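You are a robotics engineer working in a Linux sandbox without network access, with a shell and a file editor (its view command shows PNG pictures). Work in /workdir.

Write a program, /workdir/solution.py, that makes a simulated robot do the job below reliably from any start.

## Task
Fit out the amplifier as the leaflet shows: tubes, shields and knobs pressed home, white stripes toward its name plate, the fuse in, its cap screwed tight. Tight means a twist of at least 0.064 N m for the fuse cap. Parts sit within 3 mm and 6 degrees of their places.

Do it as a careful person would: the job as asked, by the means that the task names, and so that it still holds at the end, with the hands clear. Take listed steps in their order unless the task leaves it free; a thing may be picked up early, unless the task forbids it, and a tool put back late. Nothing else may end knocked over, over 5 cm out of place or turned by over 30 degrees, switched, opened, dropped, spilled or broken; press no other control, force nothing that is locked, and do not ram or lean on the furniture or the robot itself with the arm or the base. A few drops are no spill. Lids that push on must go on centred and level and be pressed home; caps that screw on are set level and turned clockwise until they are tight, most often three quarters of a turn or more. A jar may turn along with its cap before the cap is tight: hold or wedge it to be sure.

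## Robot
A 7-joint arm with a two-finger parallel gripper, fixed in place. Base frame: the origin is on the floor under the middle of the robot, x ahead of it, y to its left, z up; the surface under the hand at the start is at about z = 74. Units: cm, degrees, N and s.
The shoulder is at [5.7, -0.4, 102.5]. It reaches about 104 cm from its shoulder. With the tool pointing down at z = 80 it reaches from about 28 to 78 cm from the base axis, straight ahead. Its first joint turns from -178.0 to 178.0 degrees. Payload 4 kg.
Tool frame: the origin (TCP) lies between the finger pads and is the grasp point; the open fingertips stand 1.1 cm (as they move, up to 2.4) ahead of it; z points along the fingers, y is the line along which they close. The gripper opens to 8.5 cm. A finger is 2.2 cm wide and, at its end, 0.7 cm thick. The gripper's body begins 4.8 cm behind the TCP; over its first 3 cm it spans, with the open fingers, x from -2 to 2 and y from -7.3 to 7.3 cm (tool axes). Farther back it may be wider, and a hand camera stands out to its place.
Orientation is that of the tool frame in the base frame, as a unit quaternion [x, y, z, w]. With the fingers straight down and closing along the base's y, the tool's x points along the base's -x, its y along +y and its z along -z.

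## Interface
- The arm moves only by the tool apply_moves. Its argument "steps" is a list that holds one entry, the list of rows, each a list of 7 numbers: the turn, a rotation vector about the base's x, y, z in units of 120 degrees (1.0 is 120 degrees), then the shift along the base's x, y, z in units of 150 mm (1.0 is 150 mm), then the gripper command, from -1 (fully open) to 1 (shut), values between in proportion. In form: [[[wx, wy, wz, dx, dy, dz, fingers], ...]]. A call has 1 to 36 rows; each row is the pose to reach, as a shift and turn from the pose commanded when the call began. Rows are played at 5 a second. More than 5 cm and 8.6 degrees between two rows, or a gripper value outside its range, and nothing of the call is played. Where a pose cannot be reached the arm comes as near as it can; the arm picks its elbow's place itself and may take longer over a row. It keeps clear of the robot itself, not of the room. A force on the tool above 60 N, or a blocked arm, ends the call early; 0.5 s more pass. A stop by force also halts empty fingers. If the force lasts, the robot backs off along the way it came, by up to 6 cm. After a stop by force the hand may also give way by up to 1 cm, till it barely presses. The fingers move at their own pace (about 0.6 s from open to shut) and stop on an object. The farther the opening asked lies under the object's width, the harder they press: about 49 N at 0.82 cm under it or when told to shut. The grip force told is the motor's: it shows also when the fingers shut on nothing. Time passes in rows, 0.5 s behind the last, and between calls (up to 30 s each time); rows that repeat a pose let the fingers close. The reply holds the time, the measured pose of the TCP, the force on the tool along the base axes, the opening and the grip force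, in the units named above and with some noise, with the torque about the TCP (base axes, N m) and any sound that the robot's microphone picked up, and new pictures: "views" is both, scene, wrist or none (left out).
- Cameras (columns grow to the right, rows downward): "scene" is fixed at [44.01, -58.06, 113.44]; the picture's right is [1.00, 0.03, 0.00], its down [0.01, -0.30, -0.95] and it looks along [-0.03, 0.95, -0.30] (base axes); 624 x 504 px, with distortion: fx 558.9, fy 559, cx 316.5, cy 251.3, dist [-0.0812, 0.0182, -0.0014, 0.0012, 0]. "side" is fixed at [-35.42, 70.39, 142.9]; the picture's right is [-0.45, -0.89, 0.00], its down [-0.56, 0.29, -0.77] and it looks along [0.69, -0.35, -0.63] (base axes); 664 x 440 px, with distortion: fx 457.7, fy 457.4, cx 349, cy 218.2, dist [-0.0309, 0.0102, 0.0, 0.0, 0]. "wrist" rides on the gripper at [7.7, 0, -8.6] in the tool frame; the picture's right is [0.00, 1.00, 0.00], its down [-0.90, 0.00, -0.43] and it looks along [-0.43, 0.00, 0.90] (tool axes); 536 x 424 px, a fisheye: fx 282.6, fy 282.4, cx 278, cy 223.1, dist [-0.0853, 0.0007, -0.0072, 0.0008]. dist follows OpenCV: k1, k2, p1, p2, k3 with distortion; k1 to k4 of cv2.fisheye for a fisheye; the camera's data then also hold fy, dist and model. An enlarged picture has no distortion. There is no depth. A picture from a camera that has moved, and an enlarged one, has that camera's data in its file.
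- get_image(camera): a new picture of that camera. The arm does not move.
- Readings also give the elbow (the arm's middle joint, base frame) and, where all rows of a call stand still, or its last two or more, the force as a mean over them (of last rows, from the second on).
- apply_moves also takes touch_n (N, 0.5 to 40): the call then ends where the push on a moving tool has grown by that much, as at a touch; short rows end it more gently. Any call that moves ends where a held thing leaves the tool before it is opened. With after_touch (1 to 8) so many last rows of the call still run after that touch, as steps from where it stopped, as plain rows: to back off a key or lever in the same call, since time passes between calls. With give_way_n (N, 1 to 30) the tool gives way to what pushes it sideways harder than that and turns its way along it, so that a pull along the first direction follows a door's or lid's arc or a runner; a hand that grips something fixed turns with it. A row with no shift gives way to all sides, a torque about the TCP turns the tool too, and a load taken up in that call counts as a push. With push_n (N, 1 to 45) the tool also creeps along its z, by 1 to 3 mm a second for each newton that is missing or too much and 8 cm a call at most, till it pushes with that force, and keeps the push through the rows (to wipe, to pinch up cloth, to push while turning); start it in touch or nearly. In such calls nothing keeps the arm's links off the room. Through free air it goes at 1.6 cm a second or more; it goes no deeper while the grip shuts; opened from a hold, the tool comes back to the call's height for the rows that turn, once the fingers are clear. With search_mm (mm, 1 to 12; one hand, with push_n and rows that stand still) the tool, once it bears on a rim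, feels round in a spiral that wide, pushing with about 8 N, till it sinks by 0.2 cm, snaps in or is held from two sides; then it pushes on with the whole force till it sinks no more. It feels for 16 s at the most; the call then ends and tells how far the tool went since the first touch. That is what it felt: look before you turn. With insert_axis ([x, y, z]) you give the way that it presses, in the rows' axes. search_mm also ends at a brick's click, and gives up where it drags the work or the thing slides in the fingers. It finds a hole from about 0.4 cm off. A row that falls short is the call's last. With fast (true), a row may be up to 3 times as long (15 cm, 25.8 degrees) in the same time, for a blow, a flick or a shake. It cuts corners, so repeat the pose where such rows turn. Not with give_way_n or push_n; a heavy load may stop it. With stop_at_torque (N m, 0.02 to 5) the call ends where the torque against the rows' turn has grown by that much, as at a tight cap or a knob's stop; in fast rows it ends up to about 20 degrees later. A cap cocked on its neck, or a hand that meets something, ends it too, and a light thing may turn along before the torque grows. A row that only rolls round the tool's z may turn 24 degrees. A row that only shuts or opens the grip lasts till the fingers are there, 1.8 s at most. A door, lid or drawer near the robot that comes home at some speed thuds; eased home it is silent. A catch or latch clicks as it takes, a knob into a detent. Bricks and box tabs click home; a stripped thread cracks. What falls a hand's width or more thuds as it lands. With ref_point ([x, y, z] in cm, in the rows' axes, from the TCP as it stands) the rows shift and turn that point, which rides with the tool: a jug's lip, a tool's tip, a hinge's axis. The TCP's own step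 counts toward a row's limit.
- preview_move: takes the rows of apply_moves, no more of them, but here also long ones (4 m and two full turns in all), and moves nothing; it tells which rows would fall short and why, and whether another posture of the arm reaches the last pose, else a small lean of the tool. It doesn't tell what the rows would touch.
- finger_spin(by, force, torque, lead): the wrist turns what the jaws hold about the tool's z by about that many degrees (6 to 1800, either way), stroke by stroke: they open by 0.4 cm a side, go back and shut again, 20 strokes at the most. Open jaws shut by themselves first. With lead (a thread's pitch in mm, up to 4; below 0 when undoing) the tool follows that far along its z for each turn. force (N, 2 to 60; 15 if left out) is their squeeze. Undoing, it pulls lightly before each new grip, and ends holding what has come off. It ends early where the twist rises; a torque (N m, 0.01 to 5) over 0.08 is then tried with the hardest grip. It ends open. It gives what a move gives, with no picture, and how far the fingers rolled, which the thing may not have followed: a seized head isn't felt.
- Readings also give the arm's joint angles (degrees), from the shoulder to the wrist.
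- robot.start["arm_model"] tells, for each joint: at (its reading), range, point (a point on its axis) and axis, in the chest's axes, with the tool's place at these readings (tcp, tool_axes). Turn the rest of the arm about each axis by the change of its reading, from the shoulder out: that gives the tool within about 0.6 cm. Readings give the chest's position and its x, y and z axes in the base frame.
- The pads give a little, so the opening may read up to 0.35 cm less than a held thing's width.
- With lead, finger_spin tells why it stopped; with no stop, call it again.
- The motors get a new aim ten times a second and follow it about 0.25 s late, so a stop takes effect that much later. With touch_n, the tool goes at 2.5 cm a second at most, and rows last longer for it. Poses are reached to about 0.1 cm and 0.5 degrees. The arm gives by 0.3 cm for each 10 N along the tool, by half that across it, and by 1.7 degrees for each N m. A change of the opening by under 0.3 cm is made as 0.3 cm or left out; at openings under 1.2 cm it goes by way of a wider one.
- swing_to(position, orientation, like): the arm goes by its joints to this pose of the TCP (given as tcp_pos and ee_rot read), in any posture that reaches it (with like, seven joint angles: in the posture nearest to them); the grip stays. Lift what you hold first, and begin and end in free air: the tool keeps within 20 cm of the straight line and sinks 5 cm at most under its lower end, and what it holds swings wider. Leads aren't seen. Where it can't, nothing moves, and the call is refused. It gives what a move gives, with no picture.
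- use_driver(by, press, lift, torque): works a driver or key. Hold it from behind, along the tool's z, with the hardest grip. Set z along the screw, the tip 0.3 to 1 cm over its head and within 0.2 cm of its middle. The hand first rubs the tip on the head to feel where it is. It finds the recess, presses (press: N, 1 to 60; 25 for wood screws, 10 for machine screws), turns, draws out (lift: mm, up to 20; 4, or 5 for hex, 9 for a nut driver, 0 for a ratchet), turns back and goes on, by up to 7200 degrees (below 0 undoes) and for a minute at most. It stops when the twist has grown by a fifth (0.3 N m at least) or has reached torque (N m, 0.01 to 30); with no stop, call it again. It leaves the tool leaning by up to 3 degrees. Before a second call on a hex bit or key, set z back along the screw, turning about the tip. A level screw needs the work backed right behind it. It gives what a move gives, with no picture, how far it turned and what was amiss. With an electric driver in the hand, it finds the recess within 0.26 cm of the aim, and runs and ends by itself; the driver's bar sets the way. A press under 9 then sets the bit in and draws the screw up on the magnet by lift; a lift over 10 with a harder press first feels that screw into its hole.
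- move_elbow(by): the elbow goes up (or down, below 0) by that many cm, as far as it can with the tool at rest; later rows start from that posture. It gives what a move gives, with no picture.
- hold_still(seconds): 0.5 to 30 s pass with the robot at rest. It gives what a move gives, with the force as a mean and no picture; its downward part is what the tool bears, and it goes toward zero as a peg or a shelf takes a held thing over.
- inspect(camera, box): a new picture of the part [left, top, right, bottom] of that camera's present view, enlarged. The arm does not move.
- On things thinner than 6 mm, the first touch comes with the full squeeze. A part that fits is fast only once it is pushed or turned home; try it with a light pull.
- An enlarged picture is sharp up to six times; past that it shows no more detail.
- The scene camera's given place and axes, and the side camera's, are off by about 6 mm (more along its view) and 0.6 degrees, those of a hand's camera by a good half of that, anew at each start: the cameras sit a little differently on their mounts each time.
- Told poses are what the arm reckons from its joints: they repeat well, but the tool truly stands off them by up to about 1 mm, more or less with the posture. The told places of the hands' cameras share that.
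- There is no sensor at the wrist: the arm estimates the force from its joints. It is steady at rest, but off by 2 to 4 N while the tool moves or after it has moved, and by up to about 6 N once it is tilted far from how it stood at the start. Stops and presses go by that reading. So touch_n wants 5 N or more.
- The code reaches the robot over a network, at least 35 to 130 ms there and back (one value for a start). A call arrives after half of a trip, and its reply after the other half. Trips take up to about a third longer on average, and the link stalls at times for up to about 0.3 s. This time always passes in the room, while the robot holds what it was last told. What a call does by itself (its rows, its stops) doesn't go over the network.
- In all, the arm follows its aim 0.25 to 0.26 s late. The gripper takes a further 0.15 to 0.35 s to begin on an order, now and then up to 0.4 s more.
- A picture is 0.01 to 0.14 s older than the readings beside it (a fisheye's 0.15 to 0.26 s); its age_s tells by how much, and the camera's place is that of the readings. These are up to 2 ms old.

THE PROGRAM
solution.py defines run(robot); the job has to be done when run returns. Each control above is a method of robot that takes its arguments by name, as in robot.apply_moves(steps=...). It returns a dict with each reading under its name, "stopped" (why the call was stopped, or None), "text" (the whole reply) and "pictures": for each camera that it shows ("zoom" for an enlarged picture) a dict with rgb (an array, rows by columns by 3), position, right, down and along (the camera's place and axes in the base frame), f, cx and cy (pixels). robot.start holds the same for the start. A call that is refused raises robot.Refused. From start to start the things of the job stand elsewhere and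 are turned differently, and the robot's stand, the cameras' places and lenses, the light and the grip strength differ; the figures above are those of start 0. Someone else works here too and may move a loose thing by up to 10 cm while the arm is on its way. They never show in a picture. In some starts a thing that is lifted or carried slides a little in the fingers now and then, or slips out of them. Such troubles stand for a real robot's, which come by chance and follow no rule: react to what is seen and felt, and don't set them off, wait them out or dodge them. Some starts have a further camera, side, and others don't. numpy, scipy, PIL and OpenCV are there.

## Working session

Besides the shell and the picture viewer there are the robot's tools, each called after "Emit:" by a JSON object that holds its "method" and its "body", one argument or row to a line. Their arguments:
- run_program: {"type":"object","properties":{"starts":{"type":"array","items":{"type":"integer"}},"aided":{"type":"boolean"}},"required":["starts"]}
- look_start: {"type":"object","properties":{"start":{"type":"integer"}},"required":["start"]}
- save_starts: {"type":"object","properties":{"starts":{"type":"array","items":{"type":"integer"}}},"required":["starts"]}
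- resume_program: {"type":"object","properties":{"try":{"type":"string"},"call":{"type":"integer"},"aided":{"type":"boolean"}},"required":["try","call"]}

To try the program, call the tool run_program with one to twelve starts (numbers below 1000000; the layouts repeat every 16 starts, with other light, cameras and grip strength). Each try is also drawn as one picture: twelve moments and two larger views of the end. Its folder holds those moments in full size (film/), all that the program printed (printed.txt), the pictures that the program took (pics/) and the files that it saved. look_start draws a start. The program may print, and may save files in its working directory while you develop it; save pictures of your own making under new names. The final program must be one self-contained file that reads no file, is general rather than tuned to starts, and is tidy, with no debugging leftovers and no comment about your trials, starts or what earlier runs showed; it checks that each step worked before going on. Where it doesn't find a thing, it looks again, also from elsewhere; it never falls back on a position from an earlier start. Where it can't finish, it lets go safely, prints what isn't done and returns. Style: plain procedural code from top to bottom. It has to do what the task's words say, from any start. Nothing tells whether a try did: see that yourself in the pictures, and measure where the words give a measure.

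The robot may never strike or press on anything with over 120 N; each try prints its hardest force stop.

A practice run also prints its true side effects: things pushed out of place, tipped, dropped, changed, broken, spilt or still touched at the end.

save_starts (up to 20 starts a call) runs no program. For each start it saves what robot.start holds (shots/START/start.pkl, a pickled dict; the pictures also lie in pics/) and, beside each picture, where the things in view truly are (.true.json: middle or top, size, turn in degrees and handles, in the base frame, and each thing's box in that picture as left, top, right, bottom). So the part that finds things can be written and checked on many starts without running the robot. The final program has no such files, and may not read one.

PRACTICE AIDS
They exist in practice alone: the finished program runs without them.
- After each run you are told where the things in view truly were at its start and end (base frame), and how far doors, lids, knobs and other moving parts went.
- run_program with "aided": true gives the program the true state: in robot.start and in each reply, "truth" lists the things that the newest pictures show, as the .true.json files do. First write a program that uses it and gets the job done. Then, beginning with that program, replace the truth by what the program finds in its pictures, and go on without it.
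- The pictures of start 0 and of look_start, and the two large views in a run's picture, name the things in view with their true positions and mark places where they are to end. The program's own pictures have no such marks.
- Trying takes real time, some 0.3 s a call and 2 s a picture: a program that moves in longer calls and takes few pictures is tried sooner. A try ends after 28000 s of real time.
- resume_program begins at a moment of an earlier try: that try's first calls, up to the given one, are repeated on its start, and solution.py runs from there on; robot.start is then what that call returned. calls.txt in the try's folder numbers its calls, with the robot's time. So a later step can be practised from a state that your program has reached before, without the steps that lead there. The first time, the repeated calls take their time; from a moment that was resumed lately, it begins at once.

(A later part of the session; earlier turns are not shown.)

```bash
cd /workdir && cat src/85_fitting.py src/90_main.py dev/common.py dev/torque.py dev/quick.py; ls runs | tail -30
```

```text
# ---------------------------------------------------------------- fitting a part

def press_home(job, move):
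    """Presses the held part home till it snaps in, and lets go; what slides in the grip is pressed from above."""
    part = job.held
    for force in (14, 22, 30, 37):
        if "snap" not in job.heard and height_over(job, move.goal) > -0.35:
            push(job, force, 6)
            state(job, f"push {force}")
    push(job, 2, 5)
    state(job, "unloaded")
    let_go(job, move.opening)
    part.pose = move.goal
    if "snap" not in job.heard:
        upright = turn(np.cross(job.aim[:3, 2], -EZ), np.degrees(1.0)) @ job.aim
        tool = pose(upright[:3, :3], place(part.pose, (part.shape.length + fingertip_reach(0) + 0.7) * EZ))
        glide(job, shift(EZ) @ tool)
        set_fingers(job, 0)
        glide(job, shift(-1.3 * EZ) @ tool, step=0.15, touch_n=6)
        state(job, "on top")
        push(job, 45, 9)
        state(job, "pressed")
        push(job, 2, 5)
        glide(job, shift(EZ) @ tool, step=1.0)
    if "snap" not in job.heard:
        raise Trouble(f"the {part.kind} did not snap home")


def screw_tight(job, move):
    """Screws the held cap down till it stays tight, and lets go."""
    cap, job.held = job.held, None
    cap.pose, tight = move.goal, 0
    for _ in range(6):
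        if tight < 2:
            note(job, job.robot.finger_spin(by=1200, force=15, torque=CAP_TORQUE, lead=CAP_PITCH))
            log(job, "spin", job.reading["fingers rolled"], job.reading["strokes"], job.reading["stopped"], np.round(height_over(job, move.goal), 2), job.heard)
            tight = tight + 1 if "torque" in (job.reading["stopped"] or "") else 0
    job.opening = job.reading["finger_gap"]
    glide(job, over(cap, job.aim, job.opening), step=1.0)
    if tight < 2:
        raise Trouble("the fuse cap did not get tight")


def check_place(job, part, home):
    """Looks at the part in its place: is it there, straight, with its stripe to the name plate?"""
    part.pose, screens = home, obstacles(job, [part] + [other for other in job.parts if distance(other.pose, home) < 1])
    set_fingers(job, FULL_OPENING)
    shot = look_at_part(job, part, stripe_side(part))
    frame, match = fit_part(job, [shot], SHAPES[part.kind], home, screens, [0.3, 0.2, 0.1, 0.06], (0.1, 0.1, 0.1, 1, 1, 1))
    part.pose = pose(home[:3, :3], frame[:3, 3])
    if part.shape.stripe:
        find_stripe(job, [shot], part, screens)
        part.pose = by_top_stripe(job, shot, part.shape, pose((turn(EZ, bearing(part.pose[:3, 0])))[:3, :3], part.pose[:3, 3]))
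    log(job, "check", round(match, 2), np.round((inverse(home) @ frame)[:3, 3], 2), np.round(tilt(frame), 1), where(job, part))
    if match < FAINT_MATCH or distance(frame, home) > 0.35 or tilt(frame) > 5:
        raise Trouble(f"the {part.kind} does not sit in its place")
    if part.shape.stripe and (not part.shape.stripe_seen or angle(part.pose[:3, 0], home[:3, 0]) > 4):
        raise Trouble(f"the {part.kind}'s stripe does not face the name plate")
    part.pose, part.fitted = home, True


def install(job, move, spot, home):
    """Fits the held part in its place."""
    part = job.held
    tops = [other.pose[2, 3] + other.shape.length for other in job.parts if other.fitted and distance(other.pose, home) < 2]
    job.heard = ""
    start = shift(CAP_TRAVEL * EZ * (part.kind == "fuse cap")) @ move.goal
    depth = max([spot[2]] + tops) - start[2, 3]
    if not (lower(job, start, depth) or lower(job, start, depth)):
        glide(job, holding_at(job, start, depth + 2), step=0.5)
        raise Trouble(f"the {part.kind} did not go in")
    if part.kind == "fuse":
        let_go(job, move.opening)
    elif part.kind == "fuse cap":
        screw_tight(job, move)
    else:
        press_home(job, move)
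    check_place(job, part, home)


def make_room(job, part):
    """Moves the nearest loose part out of this one's way."""
    others = [other for other in job.parts if other is not part and not other.fitted]
    gaps = [np.linalg.norm(middle(other.shape, other.pose) - middle(part.shape, part.pose)) for other in others]
    if not any(gaps[index] < 14 and relocate(job, others[index]) for index in np.argsort(gaps)):
        raise Trouble(f"there is no way to take the {part.kind}")


def way_to_edge(job, part):
    """How far a light part that lies level has to roll to drop over an edge; infinite if it is safe."""
    if part.shape.holes or abs(tilt(part.pose) - 90) > 5:
        return np.inf
    ways = np.linspace(-0.6, 0.6, 13)
    spots = middle(part.shape, part.pose) + np.outer(ways, np.cross(part.pose[:3, 2], EZ))
    return np.abs(ways[surface_height(job, spots) < spots[:, 2] - part.shape.radius - 0.6]).min(initial=np.inf)


def secure_edge(job):
    """Takes a part that teeters on the board's edge to safety, since any touch of the board may set it rolling."""
    part = min(job.parts, key=lambda part: way_to_edge(job, part), default=None)
    if part and way_to_edge(job, part) < np.inf:
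        log(job, "===== secure", part.kind, way_to_edge(job, part))
        with attempt(job):
            relocate(job, part)


def advance(job, part, spot):
    """Brings the part one move nearer to its place, or into it."""
    home = job.amp @ shift([spot[0], spot[1], part.shape.seat])
    keep(f"state_{job.reading['t']:06.1f}.pkl", job)
    if job.troubled or tilt(part.pose) > 8 or part.shape.stripe:
        locate(job, part)
    move = plan_move(job, part, home)
    if move is None:
        return make_room(job, part)
    log(job, "move: pitch", round(angle(move.grasp[:3, 2], -EZ)), "cost", round(move.cost, 1), "open", round(move.opening - move.width, 2), "to", np.round((inverse(job.amp) @ move.goal)[:3, 3], 1), "tilt", round(tilt(move.goal)))
    take(job, part, move)
    if distance(move.goal, home) < 0.1:
        install(job, move, spot, home)
    else:
        put_down(job, move.goal, move.opening)


def fit_out(job, kind, spot):
    """Does one step of the leaflet, with new tries where something goes wrong."""
    log(job, "=====", kind, spot)
    for _ in range(16):
        with attempt(job):
            if job.troubled:
                recover(job)
            parts = loose_parts(job, kind) or search(job, kind)
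            if not parts:
                break
            part = min(parts, key=lambda part: (part.tries // 6, tilt(part.pose) > 8, distance(part.pose, job.aim)))
            part.tries += 1
            advance(job, part, spot)
            if part.fitted:
                return
    raise Trouble(f"no {kind} could be found and fitted")


# ---------------------------------------------------------------- the job

def start_job(robot):
    start = robot.start
    job = SimpleNamespace(robot=robot, arm={name: np.array(value, float) for name, value in start["arm_model"].items()},
                          chest=pose(np.array(start["chest axes"]).T, start["chest position"]), opening=FULL_OPENING,
                          camera_error=np.eye(4), heard="", amp=None, parts=[], held=None, in_hand=None, lost_near=None,
                          troubled=False, bystanders=[], refused=[],
                          unexplored=[box(np.eye(4), (-200, 200), (-200, 200), (0, 100.5))])
    note(job, start)
    job.lens = read_picture(job, start["pictures"]["wrist"])
    return job


def withdraw(job):
    """Sets down what the hand may still hold, and takes it clear of everything."""
    for _ in range(3):
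        with suppress(Trouble, job.robot.Refused):
            recover(job)
            return travel(job, aloft(job, bearing(job.aim[:3, 3])))


def run(robot):
    job = start_job(robot)
    steps = list(STEPS)
    try:
        find_amplifier(job)
        take_stock(job)
        keep("stock.pkl", job)
        secure_edge(job)
        while steps:
            kind, (_, spot) = steps[0]
            fit_out(job, kind, spot)
            del steps[0]
        print("The amplifier is fitted out.")
    except (Trouble, robot.Refused) as trouble:
        print(f"Stopped: {trouble}. Not fitted: {', '.join(kind for kind, _ in steps)}.")
    withdraw(job)


import pickle, time


def slim(s):
    return SimpleNamespace(rgb=s.rgb.astype(np.uint8), told=s.told, opening=s.opening, focus=s.focus, centre=s.centre, fisheye=s.fisheye)


def keep(name, job, shots=(), **more):
    pickle.dump(dict(shots=[slim(s) for s in shots], amp=job.amp, camera_error=job.camera_error, arm=job.arm, chest=job.chest, bystanders=job.bystanders,
                     t=job.reading["t"], lens=slim(job.lens), opening=job.opening, aim=job.aim, in_hand=job.in_hand,
                     held=[i for i, p in enumerate(job.parts) if p is job.held],
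                     parts=[dict({k: v for k, v in vars(p).items() if k != "shape"}, seen=p.shape.stripe_seen) for p in job.parts], **more), open(name, "wb"))


def resumed_job(robot, path):
    d = pickle.load(open(path, "rb"))
    if "lens" not in d:
        number = int(path.split("start")[1].split("/")[0])
        c = pickle.load(open(f"/workdir/shots/{number}/start.pkl", "rb"))["pictures"]["wrist"]
        d["lens"] = SimpleNamespace(told=None, opening=8.5, rgb=c["rgb"], focus=np.array([c["f"], c["fy"]]), centre=np.array([c["cx"], c["cy"]]), fisheye=c["dist"])
    job = SimpleNamespace(robot=robot, arm=d["arm"], chest=d["chest"], opening=d.get("opening", FULL_OPENING), camera_error=d["camera_error"], amp=d["amp"],
                          held=None, troubled=False, heard="", lost_near=None, in_hand=d.get("in_hand"), bystanders=d["bystanders"], refused=[], unexplored=[], lens=d["lens"])
    job.parts = [SimpleNamespace(shape=SimpleNamespace(**{**vars(SHAPES[p["kind"]]), "stripe_seen": p.get("seen", False)}), **p) for p in d["parts"]]
    for index in d.get("held", []):
        job.held = job.parts[index]
    note(job, robot.hold_still(seconds=0.5), d.get("aim"))
    return job


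def log(job, *words):
    with open("log.txt", "a") as file:
        print(f"{job.reading.get('t', 0):6.1f}", *words, file=file)


def where(job, part):
    frame = inverse(job.amp) @ part.pose
    return f"foot {np.round(frame[:3, 3], 2).tolist()} tilt {tilt(frame):.1f} az {bearing(frame[:3, 2]):.0f} spin {bearing(frame[:3, 0]):.1f}"


def state(job, label):
    r = job.reading
    foot = "" if job.held is None else np.round((inverse(job.amp) @ tool_pose(job) @ job.in_hand)[:3, 3], 2).tolist()
    log(job, label, foot, "F", r["wrist_force"], "T", r["ft_torque"], "gap", r["finger_gap"], "stop:", r["stopped"], [l for l in r["text"].split("\n")[10:] if not l.startswith(("chest", "joints allow", "elbow", "stopped in row"))])


TRUE_NAMES = {"rectifier": "rectifier tube", "power tube": "black power tube", "small tube": "small glass tube", "shield": "tube shield",
              "fuse": "glass fuse", "fuse cap": "fuse cap", "knob": "control knob"}
RECORDS, TRUTH = [], {}


def watch(job, reply):
    TRUTH["now"] = reply.get("truth")
    TRUTH["n"] = TRUTH.get("n", 0) + 1


def record(job, shots, frame, part=None):
    part = part or job.held
    c = middle(part.shape, frame)
    true = min([t for t in TRUTH.get("now") or [] if t["name"] == TRUE_NAMES[part.kind]], key=lambda t: np.linalg.norm(t["centre"] - c), default=None)
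    if true:
        log(job, "      truth: off", np.round(c - true["centre"], 2), "tilt", round(tilt(frame)), true["tilt"], "yaw", round(bearing(frame[:3, 0])), true["yaw"])
    RECORDS.append(dict(n=TRUTH.get("n"), count=len(shots) if isinstance(shots, list) else 1, kind=part.kind, frame=frame, held=job.held is not None, in_hand=job.in_hand,
                        tool=tool_pose(job), true=true, t=job.reading["t"], gap=job.reading["finger_gap"], seen=part.shape.stripe_seen, camera_error=job.camera_error, amp=job.amp))
    pickle.dump(RECORDS, open("records.pkl", "wb"))


def screw_tight(job, move, plain=screw_tight):
    cap = job.held
    plain(job, move)
    if not (abs(job.amp[0, 3] - 44.0) < 99 and np.linalg.norm(job.amp[:2, 3] - [41.5, -1.0]) < 0.6):
        return
    glide(job, holding_at(job, move.goal), step=0.5)
    for torque in (0.16, 0.2, 0.26, 0.35, 0.5):
        note(job, job.robot.finger_spin(by=150, force=15, torque=torque, lead=CAP_PITCH))
        log(job, "more", torque, job.reading["fingers rolled"], job.reading["strokes"], job.reading["stopped"], job.heard)
        if job.heard:
            break
    job.opening = job.reading["finger_gap"]
    glide(job, over(cap, job.aim, job.opening), step=1.0)
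import glob


def stocked_job(robot):
    """Skips the survey: takes the stock that an earlier run of the same start saved."""
    job = start_job(robot)
    for number in range(16):
        s = pickle.load(open(f"/workdir/shots/{number}/start.pkl", "rb"))
        if np.allclose(s["joint angles"], robot.start["joint angles"], atol=0.3) and np.abs(s["pictures"]["wrist"]["rgb"].astype(float) - robot.start["pictures"]["wrist"]["rgb"]).mean() < 8:
            break
    else:
        raise SystemExit("unknown start")
    d = pickle.load(open(sorted(glob.glob(f"/workdir/runs/0*_start{number}/stock.pkl"))[-1], "rb"))
    job.amp, job.camera_error, job.bystanders, job.unexplored = d["amp"], d["camera_error"], d["bystanders"], []
    job.parts = [SimpleNamespace(kind=p["kind"], shape=SHAPES[p["kind"]], pose=p["pose"], fitted=False, tries=0) for p in d["parts"]]
    job.number = number
    return job


012_start11
012_start12
012_start13
012_start14
012_start15
012_start8
012_start9
013_start0
014_start0
015_start0
016_start0
016_start1
016_start2
016_start3
017_start1
017_start2
017_start3
017_start4
018_start10
018_start11
018_start12
018_start13
018_start14
018_start15
018_start18
018_start5
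018_start6
018_start7
018_start8
018_start9
```

Emit:
{"method": "run_program", "body": {
  "starts": [16,18,20,22],
  "aided": true
}}

```text
start 16: the program ran to its end; ended at 1372 s after 753 calls; force stops 0; side effects: none; picture: runs/019_start16/film.png
truly, at the start (base frame, cm): glass fuse middle [57.6, 4.6, 76.8], turned -45.0 degrees; rectifier tube middle [8.3, 66.1, 75.6], turned 136.0 degrees; black power tube middle [13.1, 49.1, 80.6], turned -45.0 degrees; black power tube middle [23.7, 59.8, 80.6], turned -45.0 degrees; small glass tube middle [18.0, 44.2, 78.7], turned -45.0 degrees; tube shield middle [46.6, 7.7, 76.6], turned -136.0 degrees; small glass tube middle [23.3, 49.5, 78.7], turned -45.0 degrees; tube shield middle [52.3, 1.5, 76.6], turned -40.0 degrees; small glass tube middle [28.6, 54.8, 78.7], turned -45.0 degrees; tube shield middle [68.3, 23.5, 76.6], turned 139.0 degrees; control knob middle [55.1, 17.1, 76.1], turned -36.0 degrees; control knob middle [70.4, 28.3, 74.9], turned 139.0 degrees; fuse cap middle [69.9, 6.9, 75.5], turned -49.0 degrees
truly, at the end (base frame, cm): rectifier tube middle [40.9, 39.8, 84.5], turned -45.0 degrees; black power tube middle [44.6, 36.1, 85.4], turned -46.0 degrees; black power tube middle [48.2, 32.4, 85.4], turned -46.0 degrees; small glass tube middle [35.5, 34.8, 83.2], turned -30.0 degrees; tube shield middle [35.5, 34.8, 83.4], turned 150.0 degrees; small glass tube middle [39.4, 31.0, 83.2], turned -77.0 degrees; tube shield middle [39.4, 31.0, 83.4], turned 15.0 degrees; small glass tube middle [43.3, 27.1, 83.2], turned -134.0 degrees; tube shield middle [43.3, 27.1, 83.4], turned -15.0 degrees; control knob middle [40.5, 22.2, 81.4], turned -43.0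 degrees; control knob middle [45.1, 17.6, 81.4], turned -46.0 degrees; fuse cap middle [28.3, 37.5, 82.3], turned -159.0 degrees; amplifier chassis middle [40.7, 32.2, 81.2], turned -45.0 degrees; amplifier board middle [40.7, 32.2, 75.3], turned -45.0 degrees
The amplifier is fitted out.

start 18: the program ran to its end; ended at 1280 s after 739 calls; force stops 0; side effects: none; picture: runs/019_start18/film.png
truly, at the start (base frame, cm): rectifier tube middle [2.5, 74.9, 75.6], turned -61.0 degrees; black power tube middle [-11.8, 66.3, 75.6], turned -30.0 degrees; black power tube middle [13.1, 70.4, 80.6], turned -45.0 degrees; small glass tube middle [7.4, 54.8, 78.7], turned -45.0 degrees; tube shield middle [42.0, 10.9, 76.6], turned 163.0 degrees; small glass tube middle [12.7, 60.1, 78.7], turned -45.0 degrees; tube shield middle [47.4, 25.5, 78.4], turned -45.0 degrees; small glass tube middle [18.0, 65.4, 78.7], turned -45.0 degrees; tube shield middle [53.2, 33.6, 76.6], turned -110.0 degrees; control knob middle [37.5, 16.1, 76.1], turned -93.0 degrees; control knob middle [56.3, 23.3, 76.1], turned -51.0 degrees; fuse cap middle [43.3, 21.2, 76.3], turned -135.0 degrees; amplifier chassis middle [30.1, 42.8, 81.2], turned -45.0 degrees; amplifier board middle [30.1, 42.8, 75.3], turned -45.0 degrees; amplifier leaflet middle [57.7, 60.9, 87.3], turned -34.0 degrees
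truly, at the end (base frame, cm): rectifier tube middle [30.3, 50.4, 84.5], turned -44.0 degrees; black power tube middle [37.6, 43.0, 85.4], turned -45.0 degrees; black power tube middle [34.0, 46.7, 85.4], turned -46.0 degrees; small glass tube middle [28.8, 41.5, 83.2], turned 46.0 degrees; tube shield middle [28.8, 41.5, 83.4], turned -174.0 degrees; small glass tube middle [24.9, 45.4, 83.2], turned -120.0 degrees; tube shield middle [24.9, 45.4, 83.4], turned 15.0 degrees; small glass tube middle [32.7, 37.6, 83.2], turned 0.0 degrees; tube shield middle [32.7, 37.6, 83.4], turned -165.0 degrees; control knob middle [29.9, 32.8, 81.4], turned -48.0 degrees; control knob middle [34.5, 28.2, 81.4], turned -47.0 degrees; fuse cap middle [17.7, 48.1, 82.3], turned 95.0 degrees; amplifier chassis middle [30.1, 42.8, 81.2], turned -45.0 degrees; amplifier board middle [30.1, 42.8, 75.3], turned -45.0 degrees
The amplifier is fitted out.

start 20: the program ran to its end; ended at 1914 s after 1058 calls; force stops 0; side effects: none; picture: runs/019_start20/film.png
truly, at the start (base frame, cm): rectifier tube middle [4.4, 76.5, 75.6], turned 121.0 degrees; black power tube middle [-9.5, 69.2, 75.6], turned 138.0 degrees; black power tube middle [13.1, 70.4, 80.6], turned -45.0 degrees; small glass tube middle [7.4, 54.8, 78.7], turned -45.0 degrees; tube shield middle [45.7, 22.7, 76.6], turned -44.0 degrees; small glass tube middle [12.7, 60.1, 78.7], turned -45.0 degrees; tube shield middle [36.8, 16.6, 76.6], turned 14.0 degrees; small glass tube middle [18.0, 65.4, 78.7], turned -45.0 degrees; tube shield middle [42.4, 58.0, 75.4], turned -108.0 degrees; control knob middle [28.8, 20.9, 75.1], turned 112.0 degrees; control knob middle [47.4, 47.5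, 74.9], turned -157.0 degrees; fuse cap middle [53.4, 23.1, 76.3], turned 9.0 degrees; amplifier chassis middle [30.0, 42.8, 81.2], turned -45.0 degrees; amplifier board middle [30.0, 42.8, 75.3], turned -45.0 degrees
truly, at the end (base frame, cm): rectifier tube middle [30.2, 50.4, 84.5], turned -44.0 degrees; black power tube middle [37.6, 43.0, 85.4], turned -46.0 degrees; black power tube middle [33.9, 46.7, 85.4], turned -45.0 degrees; small glass tube middle [24.9, 45.4, 83.2], turned -60.0 degrees; tube shield middle [32.7, 37.7, 83.4], turned -167.0 degrees; small glass tube middle [28.8, 41.6, 83.2], turned -15.0 degrees; tube shield middle [24.9, 45.4, 83.4], turned 74.0 degrees; small glass tube middle [32.7, 37.7, 83.2], turned 15.0 degrees; tube shield middle [28.8, 41.6, 83.4], turned -23.0 degrees; control knob middle [28.5, 21.0, 75.1], turned 111.0 degrees; control knob middle [29.9, 32.8, 81.4], turned -44.0 degrees; fuse cap middle [17.7, 48.1, 82.3], turned -177.0 degrees; amplifier chassis middle [30.0, 42.8, 81.2], turned -45.0 degrees; amplifier board middle [30.0, 42.8, 75.3], turned -45.0 degrees
Setback: the arm stopped on its way (stopped in row 1: the arm was blocked (hand on something outside); the commanded pose is now the measured one).
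Setback: the fingers missed the knob.
Setback: the fingers missed the knob.
Setback: the fingers missed the knob.
Setback: the fingers missed the knob.
Setback: the fingers missed the knob.
Setback: the fingers missed the knob.
Setback: the fingers missed the knob.
Setback: the fingers missed the knob.
Setback: the fingers missed the knob.
Setback: the fingers missed the knob.
Setback: the fingers missed the knob.
Setback: the fingers missed the knob.
Setback: the fingers missed the knob.
Setback: the fingers missed the knob.
Setback: the fingers missed the knob.
Setback: the fingers missed the knob.
Stopped: no knob could be found and fitted. Not fitted: knob.

start 22: the program ran to its end; ended at 1548 s after 796 calls; force stops 0; side effects: none; picture: runs/019_start22/film.png
truly, at the start (base frame, cm): glass fuse middle [34.0, -32.5, 76.8], turned -90.0 degrees; rectifier tube middle [46.2, 44.6, 75.6], turned -93.0 degrees; black power tube middle [27.8, 19.4, 76.8], turned 88.0 degrees; black power tube middle [49.0, 30.5, 80.6], turned -90.0 degrees; small glass tube middle [34.0, 23.5, 78.7], turned -90.0 degrees; tube shield middle [30.8, -21.5, 76.6], turned 141.0 degrees; small glass tube middle [41.5, 23.5, 78.7], turned -90.0 degrees; tube shield middle [27.8, -34.2, 76.6], turned 132.0 degrees; small glass tube middle [49.0, 23.5, 78.7], turned -90.0 degrees; tube shield middle [58.4, -28.8, 75.4], turned -33.0 degrees; control knob middle [45.0, -36.6, 76.1], turned 127.0 degrees; control knob middle [57.0, -20.5, 74.9], turned -96.0 degrees; fuse cap middle [44.3, -21.0, 76.3], turned 15.0 degrees; amplifier chassis middle [41.5, -1.0, 81.2], turned -90.0 degrees; orange t-shirt middle [60.6, -53.5, 77.6], its own corners (two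 of the hem, then the upper outer ends) [[61.0, -61.4, 74.5], [60.2, -54.2, 74.5], [70.4, -48.6, 74.5], [52.9, -59.0, 74.5]], the middle of its top edge [62.8, -45.1, 74.9], 20% lying open; amplifier board middle [41.5, -1.0, 75.3], turned -90.0 degrees
truly, at the end (base frame, cm): rectifier tube middle [47.0, 4.2, 84.5], turned -90.0 degrees; black power tube middle [47.0, -6.2, 85.4], turned -90.0 degrees; black power tube middle [47.0, -1.0, 85.4], turned -88.0 degrees; small glass tube middle [39.7, -1.0, 83.2], turned -180.0 degrees; tube shield middle [39.7, -1.0, 83.4], turned -58.0 degrees; small glass tube middle [39.7, 4.5, 83.2], turned 135.0 degrees; tube shield middle [39.7, 4.5, 83.4], turned 16.0 degrees; small glass tube middle [39.7, -6.5, 83.2], turned -120.0 degrees; tube shield middle [39.7, -6.5, 83.4], turned -19.0 degrees; control knob middle [34.3, -14.5, 81.4], turned -92.0 degrees; control knob middle [34.3, -8.0, 81.4], turned -90.0 degrees; fuse cap middle [36.5, 11.5, 82.3], turned 149.0 degrees; amplifier chassis middle [41.5, -1.0, 81.2], turned -90.0 degrees; amplifier board middle [41.5, -1.0, 75.3], turned -90.0 degrees
Setback: the knob does not show under the hand.
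Setback: the knob is not where it was.
Setback: the knob's stripe does not face the name plate.
The amplifier is fitted out.
```

```bash
cd /workdir && cut -c1-260 runs/019_start16/log.txt | head -220
```

```text
  80.0 found power tube 0.6 foot [-31.51, -7.52, 75.6] tilt 0.0 az 161 spin 0.0
  80.0 found small tube 0.58 foot [-24.53, -0.01, 75.91] tilt 0.3 az -101 spin -0.0
  80.0 found small tube 0.57 foot [-24.53, 7.49, 75.92] tilt 0.3 az -39 spin 0.0
  80.0 found power tube 0.55 foot [-31.5, 7.48, 75.59] tilt 0.2 az 170 spin 0.0
  80.0 found small tube 0.53 foot [-24.52, -7.48, 75.9] tilt 0.3 az -89 spin -0.0
  80.0 found fuse 0.41 foot [31.49, -7.51, 75.2] tilt 0.1 az 32 spin -0.0
  88.8 found fuse cap 0.64 foot [38.55, 2.79, 77.03] tilt 179.7 az 138 spin -135.0
  98.0 found shield 0.62 foot [26.14, 10.18, 76.69] tilt 90.9 az 97 spin -82.0
 105.8 found knob 0.71 foot [20.89, -0.49, 75.19] tilt 0.6 az 111 spin 45.0
 113.2 found shield 0.62 foot [30.43, -16.64, 76.59] tilt 89.0 az 98 spin 98.6
 122.9 found shield 0.56 foot [18.33, -13.11, 76.67] tilt 90.3 az -1 spin 179.5
 138.6 found rectifier 0.57 foot [-46.76, -2.99, 75.6] tilt 90.0 az 91 spin 83.9
 150.8 found knob 0.77 foot [23.79, 18.29, 74.03] tilt 0.7 az 162 spin 45.0
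 150.8 ===== rectifier (-5.2, 5.5, 81.4)
 159.3 located rectifier 0.57 0.04
 159.3 stripe [ 0.08  0.   10.78]
 159.3 foot [-46.77, -2.99, 75.63] tilt 90.2 az 91 spin -178.5
 159.3       truth: off [-0.08  0.06  0.02] tilt 90 90 yaw 136 136.0
 159.3 move: pitch 90 cost 4.7 open 1.1 to [-42.1  -8.   75.6] tilt 90
 168.5 last look 0.6 [0.03 0.01 0.  ] [-0.   0.  -0.2]
 168.5       truth: off [-0.04  0.06  0.02] tilt 90 90 yaw 136 136.0
 174.5 shut 3.15 49.8 [-0.7, 0.5, 2.7] [-0.01  0.04 -0.01]
 177.0       truth: off [-0.04  0.04 -0.02] tilt 90 90 yaw 136 136.0
 177.0 held 0.61 foot [0.04 0.02 0.03] turn [-0.  -0.   0.1] top 0.0
 190.9       truth: off [-0.04  0.05 -0.03] tilt 89 90 yaw -35 -36.0
 190.9 held 0.46 foot [ 0.02 -0.08  0.07] turn [ 0.  -0.7 -0.8] top 0.0
 194.4 touch [-42.17, -7.93, 75.59] F [-1.8, -0.2, 6.9] T [-0.17, -0.41, 0.06] gap 3.15 stop: None []
 207.8 located rectifier 0.59 0.22
 207.8 stripe [ 0.13  0.02 11.46]
 207.8 foot [-42.37, -7.94, 75.68] tilt 89.5 az -82 spin 7.9
 207.8       truth: off [0.   0.08 0.12] tilt 89 90 yaw -37 -37.0
 207.8 move: pitch 45 cost 9.6 open 1.1 to [-31.5   0.   75.6] tilt 0
 222.1 last look 0.54 [-0.08 -0.19 -0.02] [-0.   0.   0.5]
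 222.1       truth: off [-0.05 -0.13  0.1 ] tilt 89 90 yaw -37 -37.0
 228.7 shut 3.2 50.1 [0.4, -0.2, 1.3] [-0.    0.02  0.06]
 231.4       truth: off [-0.1  -0.12  0.03] tilt 89 90 yaw -37 -37.0
 231.4 held 0.39 foot [ 0.03 -0.02  0.02] turn [ 0.2 -0.1  0.2] top 0.0
 243.7       truth: off [-0.08 -0.01  0.21] tilt 0 0 yaw -133 -161.0
 243.7 held 0.48 foot [ 0.09 -0.01  0.07] turn [0.1 0.3 0.1] top 0.0
 249.4 touch [-31.52, 0.04, 75.79] F [-1.4, 0.4, 1.5] T [-0.09, -0.23, -0.27] gap 3.2 stop: stopped in row 17: the force on the tool changed by as much as was asked; the commanded pose now lies on the row's line, as far along as the tool got []
 265.8 located rectifier 0.58 0.07
 265.8 stripe [1.17 0.   2.26]
 265.8 foot [-31.54, 0.05, 75.63] tilt 0.3 az -173 spin -116.3
 265.8       truth: off [-0.06  0.11 -0.02] tilt 0 0 yaw -161 -161.0
 265.8 move: pitch 0 cost 1.8 open 1.1 to [-5.2  5.5 80.4] tilt 0
 274.6 last look 0.6 [-0.   -0.03 -0.  ] [-0. -0. -0.]
 274.6       truth: off [-0.06  0.08 -0.02] tilt 0 0 yaw -161 -161.0
 281.3 shut 3.2 49.6 [-1.0, 0.2, 2.1] [-0.06  0.04  0.04]
 283.9       truth: off [-0.03  0.04 -0.01] tilt 1 1 yaw -161 -161.0
 283.9 held 0.59 foot [ 0.03 -0.06  0.01] turn [ 0.8  0.3 -0. ] top 0.0
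 299.2       truth: off [0.06 0.01 0.03] tilt 0 0 yaw -45 -45.0
 299.2 held 0.47 foot [-0.09  0.01 -0.06] turn [-0.4 -0.   0. ] top 0.0
 304.8 touch [-5.23, 5.48, 80.58] F [0.2, 0.6, 3.0] T [-0.13, -0.16, 0.02] gap 3.2 stop: stopped in row 17: the force on the tool changed by as much as was asked; the commanded pose now lies on the row's line, as far along as the tool got []
 306.6 push 14 [-5.2, 5.52, 80.56] F [-0.2, -1.3, 12.6] T [-0.24, -0.07, 0.01] gap 3.2 stop: None []
 308.3 push 22 [-5.16, 5.51, 80.46] F [-3.6, -4.0, 19.8] T [-0.31, -0.06, 0.04] gap 3.2 stop: None ['heard: snap']
 309.9 unloaded [-5.16, 5.5, 80.46] F [-0.1, -1.1, 0.3] T [-0.12, -0.25, 0.05] gap 3.2 stop: None []
 317.4 stripe [0.62 0.   1.49]
 317.4 check 0.36 [-0.01 -0.02  0.  ] 0.3 foot [-5.22, 5.46, 80.41] tilt 0.0 az 0 spin 0.2
 317.4 ===== power tube (0.0, 5.5, 81.4)
 328.2 located power tube 0.48 0.05
 328.2 stripe [0.75 0.   3.08]
 328.2 foot [-31.51, -7.49, 75.56] tilt 0.0 az 20 spin 1.3
 328.2       truth: off [-0.06  0.06 -0.09] tilt 0 0 yaw -44 -45.0
 328.2 move: pitch 0 cost 1.8 open 1.1 to [ 0.   5.5 80.4] tilt 0
 344.4 last look 0.65 [-0.02 -0.04 -0.  ] [-0.1  0.   0. ]
 344.4       truth: off [-0.07  0.02 -0.09] tilt 0 0 yaw -44 -45.0
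 350.9 shut 3.2 49.7 [-1.5, -0.6, 1.5] [0.01 0.02 0.07]
 353.5       truth: off [ 0.01  0.04 -0.02] tilt 0 0 yaw -44 -45.0
 353.5 held 0.58 foot [-0.01 -0.01 -0.  ] turn [ 0.2 -0.1  0. ] top 0.0
 362.0       truth: off [-0.02  0.06 -0.01] tilt 0 0 yaw -45 -46.0
 362.0 held 0.54 foot [0.   0.01 0.01] turn [-0.  -0.2 -0. ] top 0.0
 367.5 touch [0.0, 5.5, 80.47] F [-1.8, 0.6, 7.0] T [-0.17, -0.31, 0.06] gap 3.2 stop: None []
 369.3 push 14 [0.01, 5.51, 80.46] F [-3.4, -0.9, 13.6] T [-0.24, -0.24, 0.06] gap 3.2 stop: None []
 371.1 push 22 [0.02, 5.51, 80.44] F [-5.2, -2.7, 21.8] T [-0.35, -0.12, 0.06] gap 3.2 stop: None []
 372.9 push 30 [0.02, 5.46, 80.36] F [-6.5, -5.4, 29.9] T [-0.3, 0.06, 0.03] gap 3.2 stop: None ['heard: snap']
 374.4 unloaded [0.02, 5.46, 80.36] F [-0.1, 0.9, -0.8] T [0.06, -0.29, 0.02] gap 3.2 stop: None []
 381.9 stripe [0.6  0.   1.45]
 381.9 check 0.42 [-0.02 -0.05  0.01] 0.3 foot [-0.02, 5.45, 80.42] tilt 0.0 az 0 spin -1.1
 381.9 ===== power tube (5.2, 5.5, 81.4)
 394.4 located power tube 0.59 0.1
 394.4 stripe [0.69 0.   1.85]
 394.4 foot [-31.51, 7.46, 75.68] tilt 0.2 az -88 spin 0.9
 394.4       truth: off [-0.1   0.01  0.03] tilt 0 0 yaw -44 -45.0
 394.4 move: pitch 0 cost 1.8 open 1.1 to [ 5.2  5.5 80.4] tilt 0
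 405.1 last look 0.65 [-0.    0.07 -0.  ] [-0.1  0.  -0. ]
 405.1       truth: off [-0.1   0.09  0.03] tilt 0 0 yaw -44 -45.0
 412.2 shut 3.15 49.8 [-1.3, 1.2, 3.1] [-0.03  0.01  0.06]
 414.8       truth: off [-0.04  0.09 -0.01] tilt 0 0 yaw -44 -45.0
 414.8 held 0.57 foot [-0.02 -0.    0.01] turn [-0.3 -0.3 -0. ] top 0.0
 421.6       truth: off [-0.08  0.12  0.12] tilt 0 0 yaw -45 -46.0
 421.6 held 0.43 foot [-0.03  0.02 -0.01] turn [-0.2 -0.2 -0. ] top 0.0
 427.1 touch [5.17, 5.51, 80.6] F [-0.6, 0.1, 3.1] T [-0.05, -0.26, 0.02] gap 3.15 stop: stopped in row 17: the force on the tool changed by as much as was asked; the commanded pose now lies on the row's line, as far along as the tool got []
 428.9 push 14 [5.17, 5.57, 80.58] F [-2.9, -1.7, 14.0] T [-0.21, -0.1, 0.03] gap 3.15 stop: None []
 430.7 push 22 [5.16, 5.55, 80.57] F [-4.4, -2.9, 20.8] T [-0.3, 0.01, 0.03] gap 3.15 stop: None []
 432.5 push 30 [5.14, 5.56, 80.48] F [-7.0, -5.8, 29.7] T [-0.31, 0.08, 0.09] gap 3.15 stop: None ['heard: snap']
 434.1 unloaded [5.14, 5.55, 80.48] F [0.1, -0.1, -0.9] T [0.02, -0.3, 0.11] gap 3.15 stop: None []
 443.1 stripe [0.6  0.   1.47]
 443.1 check 0.36 [-0.03 -0.06  0.  ] 0.3 foot [5.17, 5.43, 80.41] tilt 0.0 az 0 spin -1.2
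 443.1 ===== small tube (-5.5, -1.8, 81.1)
 443.1 move: pitch 0 cost 2.0 open 1.1 to [-5.5 -1.8 80.4] tilt 0
 455.9 last look 0.62 [ 0.02  0.01 -0.  ] [-0.1  0.1 -0. ]
 455.9       truth: off [ 0.    0.12 -0.  ] tilt 0 0 yaw -45 -45.0
 462.2 shut 2.07 50.0 [-0.5, 1.0, 0.5] [0.02 0.01 0.04]
 464.6       truth: off [ 0.05 -0.01 -0.05] tilt 0 1 yaw -45 -45.0
 464.6 held 0.33 foot [-0.02 -0.   -0.01] turn [-0.1 -0.1  0. ] top 0.0
 470.7       truth: off [-0.02  0.08  0.02] tilt 0 0 yaw -30 -30.0
 470.7 held 0.36 foot [0.02 0.   0.02] turn [-0.1 -0.2 -0. ] top 0.0
 475.9 touch [-5.49, -1.79, 80.52] F [-1.5, 0.5, 2.5] T [-0.21, -0.39, -0.05] gap 2.07 stop: stopped in row 14: the force on the tool changed by as much as was asked; the commanded pose now lies on the row's line, as far along as the tool got []
 477.7 push 14 [-5.48, -1.74, 80.5] F [-2.2, -1.8, 13.4] T [-0.28, -0.37, -0.05] gap 2.07 stop: None []
 479.5 push 22 [-5.47, -1.79, 80.42] F [-3.6, -3.5, 21.4] T [-0.33, -0.29, 0.01] gap 2.07 stop: None ['heard: snap']
 481.1 unloaded [-5.47, -1.79, 80.42] F [0.9, 1.0, 1.5] T [-0.15, -0.46, 0.0] gap 2.07 stop: None []
 492.7 check 0.55 [-0.03 -0.01 -0.  ] 0.1 foot [-5.53, -1.81, 80.4] tilt 0.0 az 0 spin 0.0
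 492.7 ===== small tube (0.0, -1.8, 81.1)
 492.7 move: pitch 0 cost 2.1 open 1.1 to [ 0.  -1.8 80.4] tilt 0
 505.8 last look 0.61 [ 0.03  0.03 -0.  ] [-0.1  0.1 -0. ]
 505.8       truth: off [-0.01  0.13  0.01] tilt 0 0 yaw -45 -45.0
 512.1 shut 2.05 49.5 [-0.1, 0.2, 0.6] [0.01 0.01 0.03]
 514.5       truth: off [ 0.04  0.04 -0.04] tilt 0 1 yaw -45 -47.0
 514.5 held 0.38 foot [ 0.02 -0.    0.01] turn [-0.1 -0.  -0. ] top 0.0
 519.1       truth: off [-0.02  0.09 -0.05] tilt 0 0 yaw -75 -77.0
 519.1 held 0.34 foot [-0.04 -0.03 -0.02] turn [ 0.2 -0.2  0. ] top 0.0
 524.3 touch [-0.02, -1.79, 80.55] F [-1.5, 0.6, 1.9] T [-0.13, -0.31, 0.12] gap 2.05 stop: stopped in row 14: the force on the tool changed by as much as was asked; the commanded pose now lies on the row's line, as far along as the tool got []
 526.1 push 14 [0.01, -1.76, 80.53] F [-3.7, -1.7, 13.2] T [-0.23, -0.25, 0.11] gap 2.05 stop: None []
 527.9 push 22 [0.03, -1.81, 80.43] F [-6.0, -4.4, 22.2] T [-0.31, -0.27, 0.12] gap 2.05 stop: None ['heard: snap']
 529.5 unloaded [0.04, -1.81, 80.43] F [-2.0, -1.7, 2.1] T [-0.18, -0.4, 0.14] gap 2.05 stop: None []
 540.0 check 0.42 [0.   0.07 0.02] 0.1 foot [0.0, -1.73, 80.42] tilt 0.0 az 0 spin 0.0
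 540.0 ===== small tube (5.5, -1.8, 81.1)
 540.0 move: pitch 0 cost 2.0 open 1.1 to [ 5.5 -1.8 80.4] tilt 0
 554.5 last look 0.63 [-0.01  0.04 -0.  ] [-0. -0. -0.]
 554.5       truth: off [-0.04  0.14  0.01] tilt 0 0 yaw -45 -45.0
 561.0 shut 2.07 50.0 [-1.5, -0.7, 2.7] [-0.    0.04  0.01]
 563.5       truth: off [-0.03  0.04 -0.03] tilt 0 0 yaw -45 -45.0
 563.5 held 0.4 foot [0.01 0.   0.01] turn [-0.2 -0.1 -0. ] top 0.0
 571.6       truth: off [0.01 0.03 0.07] tilt 1 0 yaw -135 -134.0
 571.6 held 0.25 foot [-0.03 -0.   -0.04] turn [-0.2  0.4 -0. ] top 0.0
 576.0 touch [5.6, -1.78, 80.6] F [2.6, 0.4, 2.6] T [-0.22, -0.32, 0.06] gap 2.07 stop: stopped in row 11: the force on the tool changed by as much as was asked; the commanded pose now lies on the row's line, as far along as the tool got []
 577.7 push 14 [5.59, -1.76, 80.57] F [0.4, -1.4, 13.9] T [-0.29, -0.2, 0.06] gap 2.07 stop: None []
 579.5 push 22 [5.61, -1.76, 80.46] F [-1.7, -3.7, 22.6] T [-0.44, -0.24, 0.03] gap 2.07 stop: None ['heard: snap']
 581.1 unloaded [5.61, -1.76, 80.47] F [3.3, -0.2, 1.4] T [-0.24, -0.39, 0.03] gap 2.07 stop: None []
 591.7 check 0.49 [-0.    0.04  0.03] 0.2 foot [5.5, -1.76, 80.43] tilt 0.0 az 0 spin 0.0
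 591.7 ===== shield (-5.5, -1.8, 81.1)
 601.7 located shield 0.59 0.04
 601.7 foot [18.35, -13.08, 76.66] tilt 90.3 az -1 spin 179.6
 601.7       truth: off [-0.02  0.06  0.04] tilt 90 90 yaw 135 -136.0
 601.7 move: pitch 45 cost 7.3 open 1.1 to [ 39.5 -12.   74. ] tilt 0
 613.7 last look 0.67 [ 0.02  0.03 -0.  ] [-0. -0.  0.]
 613.7       truth: off [-0.    0.09  0.04] tilt 90 90 yaw 135 -136.0
 619.5 shut 2.76 50.0 [-0.2, 0.6, 2.7] [-0.01  0.05  0.04]
 621.7       truth: off [0.   0.04 0.01] tilt 90 90 yaw 62 -136.0
 621.7 held 0.64 foot [0.05 0.02 0.04] turn [-0.7  0.1 -0.7] top 0.0
 634.3       truth: off [-0.    0.02 -0.07] tilt 1 1 yaw -94 -170.0
 634.3 held 0.6 foot [-0.04 -0.04 -0.03] turn [0.7 0.1 0.7] top 0.0
 638.0 touch [39.51, -12.0, 73.94] F [-1.1, 0.6, 1.6] T [0.24, -0.26, 0.3] gap 2.76 stop: stopped in row 7: the force on the tool changed by as much as was asked; the commanded pose now lies on the row's line, as far along as the tool got []
 640.8 move: pitch 0 cost 1.9 open 1.1 to [-5.5 -1.8 80.2] tilt 0
 657.1 last look 0.61 [-0.1   0.04  0.  ] [-0. -0. -0.]
 657.1       truth: off [-0.01  0.1   0.  ] tilt 0 0 yaw -94 -169.0
 663.3 shut 2.81 49.7 [-0.5, 1.6, 2.2] [ 0.02  0.03 -0.04]
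 665.5       truth: off [-0.03  0.08  0.  ] tilt 1 0 yaw -94 -169.0
 665.5 held 0.56 foot [ 0.    0.02 -0.  ] turn [-0.8  0.1  0. ] top 0.0
 675.6       truth: off [0.03 0.09 0.06] tilt 0 1 yaw -135 150.0
 675.6 held 0.64 foot [-0.05 -0.04 -0.04] turn [ 0.3 -0.1 -0. ] top 0.0
 686.8 touch [-5.52, -1.75, 80.41] F [-1.0, 1.3, 3.3] T [-0.26, -0.46, -0.02] gap 2.76 stop: stopped in row 6: the force on the tool changed by as much as was asked; the commanded pose now lies on the row's line, as far along as the tool got []
 688.6 push 14 [-5.51, -1.72, 80.38] F [-2.8, -1.1, 14.3] T [-0.41, -0.37, -0.03] gap 2.81 stop: None []
 690.4 push 22 [-5.5, -1.71, 80.38] F [-4.0, -2.6, 21.9] T [-0.51, -0.31, -0.05] gap 2.81 stop: None []
 692.1 push 30 [-5.49, -1.71, 80.37] F [-4.2, -4.3, 29.6] T [-0.59, -0.27, -0.03] gap 2.76 stop: None []
 693.9 push 37 [-5.48, -1.68, 80.23] F [-6.2, -6.6, 37.1] T [-0.58, -0.33, -0.02] gap 2.76 stop: None ['heard: snap']
 695.5 unloaded [-5.49, -1.69, 80.23] F [1.9, 0.9, 2.0] T [-0.26, -0.55, 0.03] gap 2.76 stop: None []
 702.2 check 0.61 [-0.05  0.05  0.02] 0.1 foot [-5.55, -1.75, 80.22] tilt 0.0 az 0 spin 0.0
 702.2 ===== shield (0.0, -1.8, 81.1)
 711.2 located shield 0.63 0.03
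 711.2 foot [30.42, -16.61, 76.61] tilt 89.4 az 98 spin 98.9
 711.2       truth: off [0.01 0.09 0.04] tilt 89 89 yaw 54 -40.0
 711.2 move: pitch 45 cost 7.0 open 1.1 to [ 39.5 -12.   74. ] tilt 0
 723.0 last look 0.59 [-0.01  0.05 -0.  ] [-0.   0.  -0.2]
 723.0       truth: off [0.01 0.13 0.03] tilt 89 89 yaw 54 -40.0
 728.8 shut 2.81 49.9 [-2.1, 0.4, 1.0] [0.03 0.07 0.05]
 730.9       truth: off [ 0.07  0.05 -0.01] tilt 90 90 yaw -80 -37.0
 730.9 held 0.64 foot [-0.01  0.05 -0.02] turn [-0.9 -0.8 -0.9] top 0.0
 745.7       truth: off [0.03 0.02 0.08] tilt 1 1 yaw -94 101.0
 745.7 held 0.76 foot [ 0.01 -0.05  0.01] turn [1.  0.2 1. ] top 0.0
 749.4 touch [39.55, -11.98, 74.08] F [-0.4, 0.1, 2.0] T [0.31, -0.17, 0.34] gap 2.81 stop: stopped in row 7: the force on the tool changed by as much as was asked; the commanded pose now lies on the row's line, as far along as the tool got []
 752.2 move: pitch 0 cost 1.9 open 1.1 to [ 0.  -1.8 80.2] tilt 0
 768.5 last look 0.62 [-0.06  0.04  0.  ] [-0. -0. -0.]
 768.5       truth: off [-0.03  0.08  0.  ] tilt 0 0 yaw -94 101.0
 774.8 shut 2.81 50.0 [-1.2, -0.1, 1.7] [0.04 0.02 0.08]
 776.9       truth: off [0.02 0.08 0.05] tilt 1 0 yaw -94 101.0
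 776.9 held 0.55 foot [-0.02  0.01 -0.  ] turn [-0.4 -0.3 -0. ] top 0.0
 788.8       truth: off [-0.04 -0.    0.05] tilt 1 1 yaw -180 15.0
 788.8 held 0.43 foot [-0.04  0.04 -0.06] turn [-1.   0.7 -0. ] top 0.0
 800.2 touch [0.1, -1.78, 80.42] F [0.5, 0.3, 2.4] T [-0.11, -0.07, 0.04] gap 2.81 stop: stopped in row 7: the force on the tool changed by as much as was asked; the commanded pose now lies on the row's line, as far along as the tool got []
 802.0 push 14 [0.09, -1.76, 80.38] F [-0.5, -1.8, 14.8] T [-0.26, 0.01, 0.05] gap 2.81 stop: None []
 803.8 push 22 [0.1, -1.75, 80.37] F [-1.7, -3.0, 20.8] T [-0.31, 0.07, 0.06] gap 2.81 stop: None []
 805.6 push 30 [0.11, -1.81, 80.27] F [-5.5, -4.3, 30.2] T [-0.6, 0.03, 0.08] gap 2.81 stop: None ['heard: snap']
 807.1 unloaded [0.1, -1.82, 80.28] F [0.6, 1.4, 1.2] T [-0.26, -0.18, 0.03] gap 2.81 stop: None []
 816.6 check 0.69 [-0.01  0.07  0.05] 0.1 foot [-0.01, -1.73, 80.25] tilt 0.0 az 0 spin 0.0
 816.6 ===== shield (5.5, -1.8, 81.1)
 827.6 located shield 0.64 0.08
 827.6 foot [26.14, 10.26, 76.65] tilt 91.1 az 97 spin -82.0
 827.6       truth: off [ 0.02  0.08 -0.01] tilt 91 91 yaw -127 139.0
 827.6 move: pitch 90 cost 5.3 open 1.1 to [22.2 -6.8 76.6] tilt 90
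 841.2 last look 0.61 [-0.08  0.01  0.  ] [-0.   0.  -0.1]
 841.2       truth: off [-0.05  0.09 -0.01] tilt 91 91 yaw -127 139.0
 847.0 shut 2.76 49.4 [-1.5, 0.5, 1.3] [ 0.02 -0.04 -0.03]
 849.2       truth: off [ 0.04  0.1  -0.  ] tilt 90 90 yaw -123 141.0
 849.2 held 0.44 foot [0.01 0.03 0.05] turn [-0.   0.8 -0.9] top 0.0
 859.8       truth: off [-0.04  0.12 -0.04] tilt 89 89 yaw -78 5.0
 859.8 held 0.52 foot [-0.16 -0.03 -0.08] turn [0.  0.8 0.9] top 0.0
 863.3 touch [22.23, -6.83, 76.57] F [-1.2, 0.8, 5.6] T [0.01, -0.11, 0.01] gap 2.76 stop: None []
 878.1 located shield 0.57 0.03
 878.1 foot [22.23, -6.86, 76.58] tilt 90.1 az -43 spin 99.3
 878.1       truth: off [-0.01  0.11 -0.03] tilt 90 90 yaw 54 1.0
 878.1 move: pitch 63 cost 7.0 open 1.1 to [ 24.5 -10.5  75.2] tilt 0
 891.4 last look 0.57 [-0.01  0.01  0.  ] [-0.  -0.  -0.2]
 891.4       truth: off [-0.03  0.12 -0.03] tilt 90 90 yaw 49 1.0
 897.1 shut 2.76 50.2 [1.0, 0.4, 2.3] [ 0.02 -0.03  0.  ]
 899.3       truth: off [-0.07  0.15 -0.03] tilt 90 90 yaw -76 1.0
 899.3 held 0.38 foot [ 0.01 -0.04  0.04] turn [ 0.1 -0.4 -0.3] top 0.0
 911.7       truth: off [ 0.02 -0.    0.01] tilt 1 1 yaw 86 -110.0
 911.7 held 0.4 foot [-0.08  0.02 -0.09] turn [-0.1  0.7  0.2] top 0.0
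 915.4 touch [24.53, -10.47, 75.2] F [-0.4, 1.5, 2.1] T [-0.26, -0.26, -0.2] gap 2.76 stop: stopped in row 7: the force on the tool changed by as much as was asked; the commanded pose now lies on the row's line, as far along as the tool got []
```

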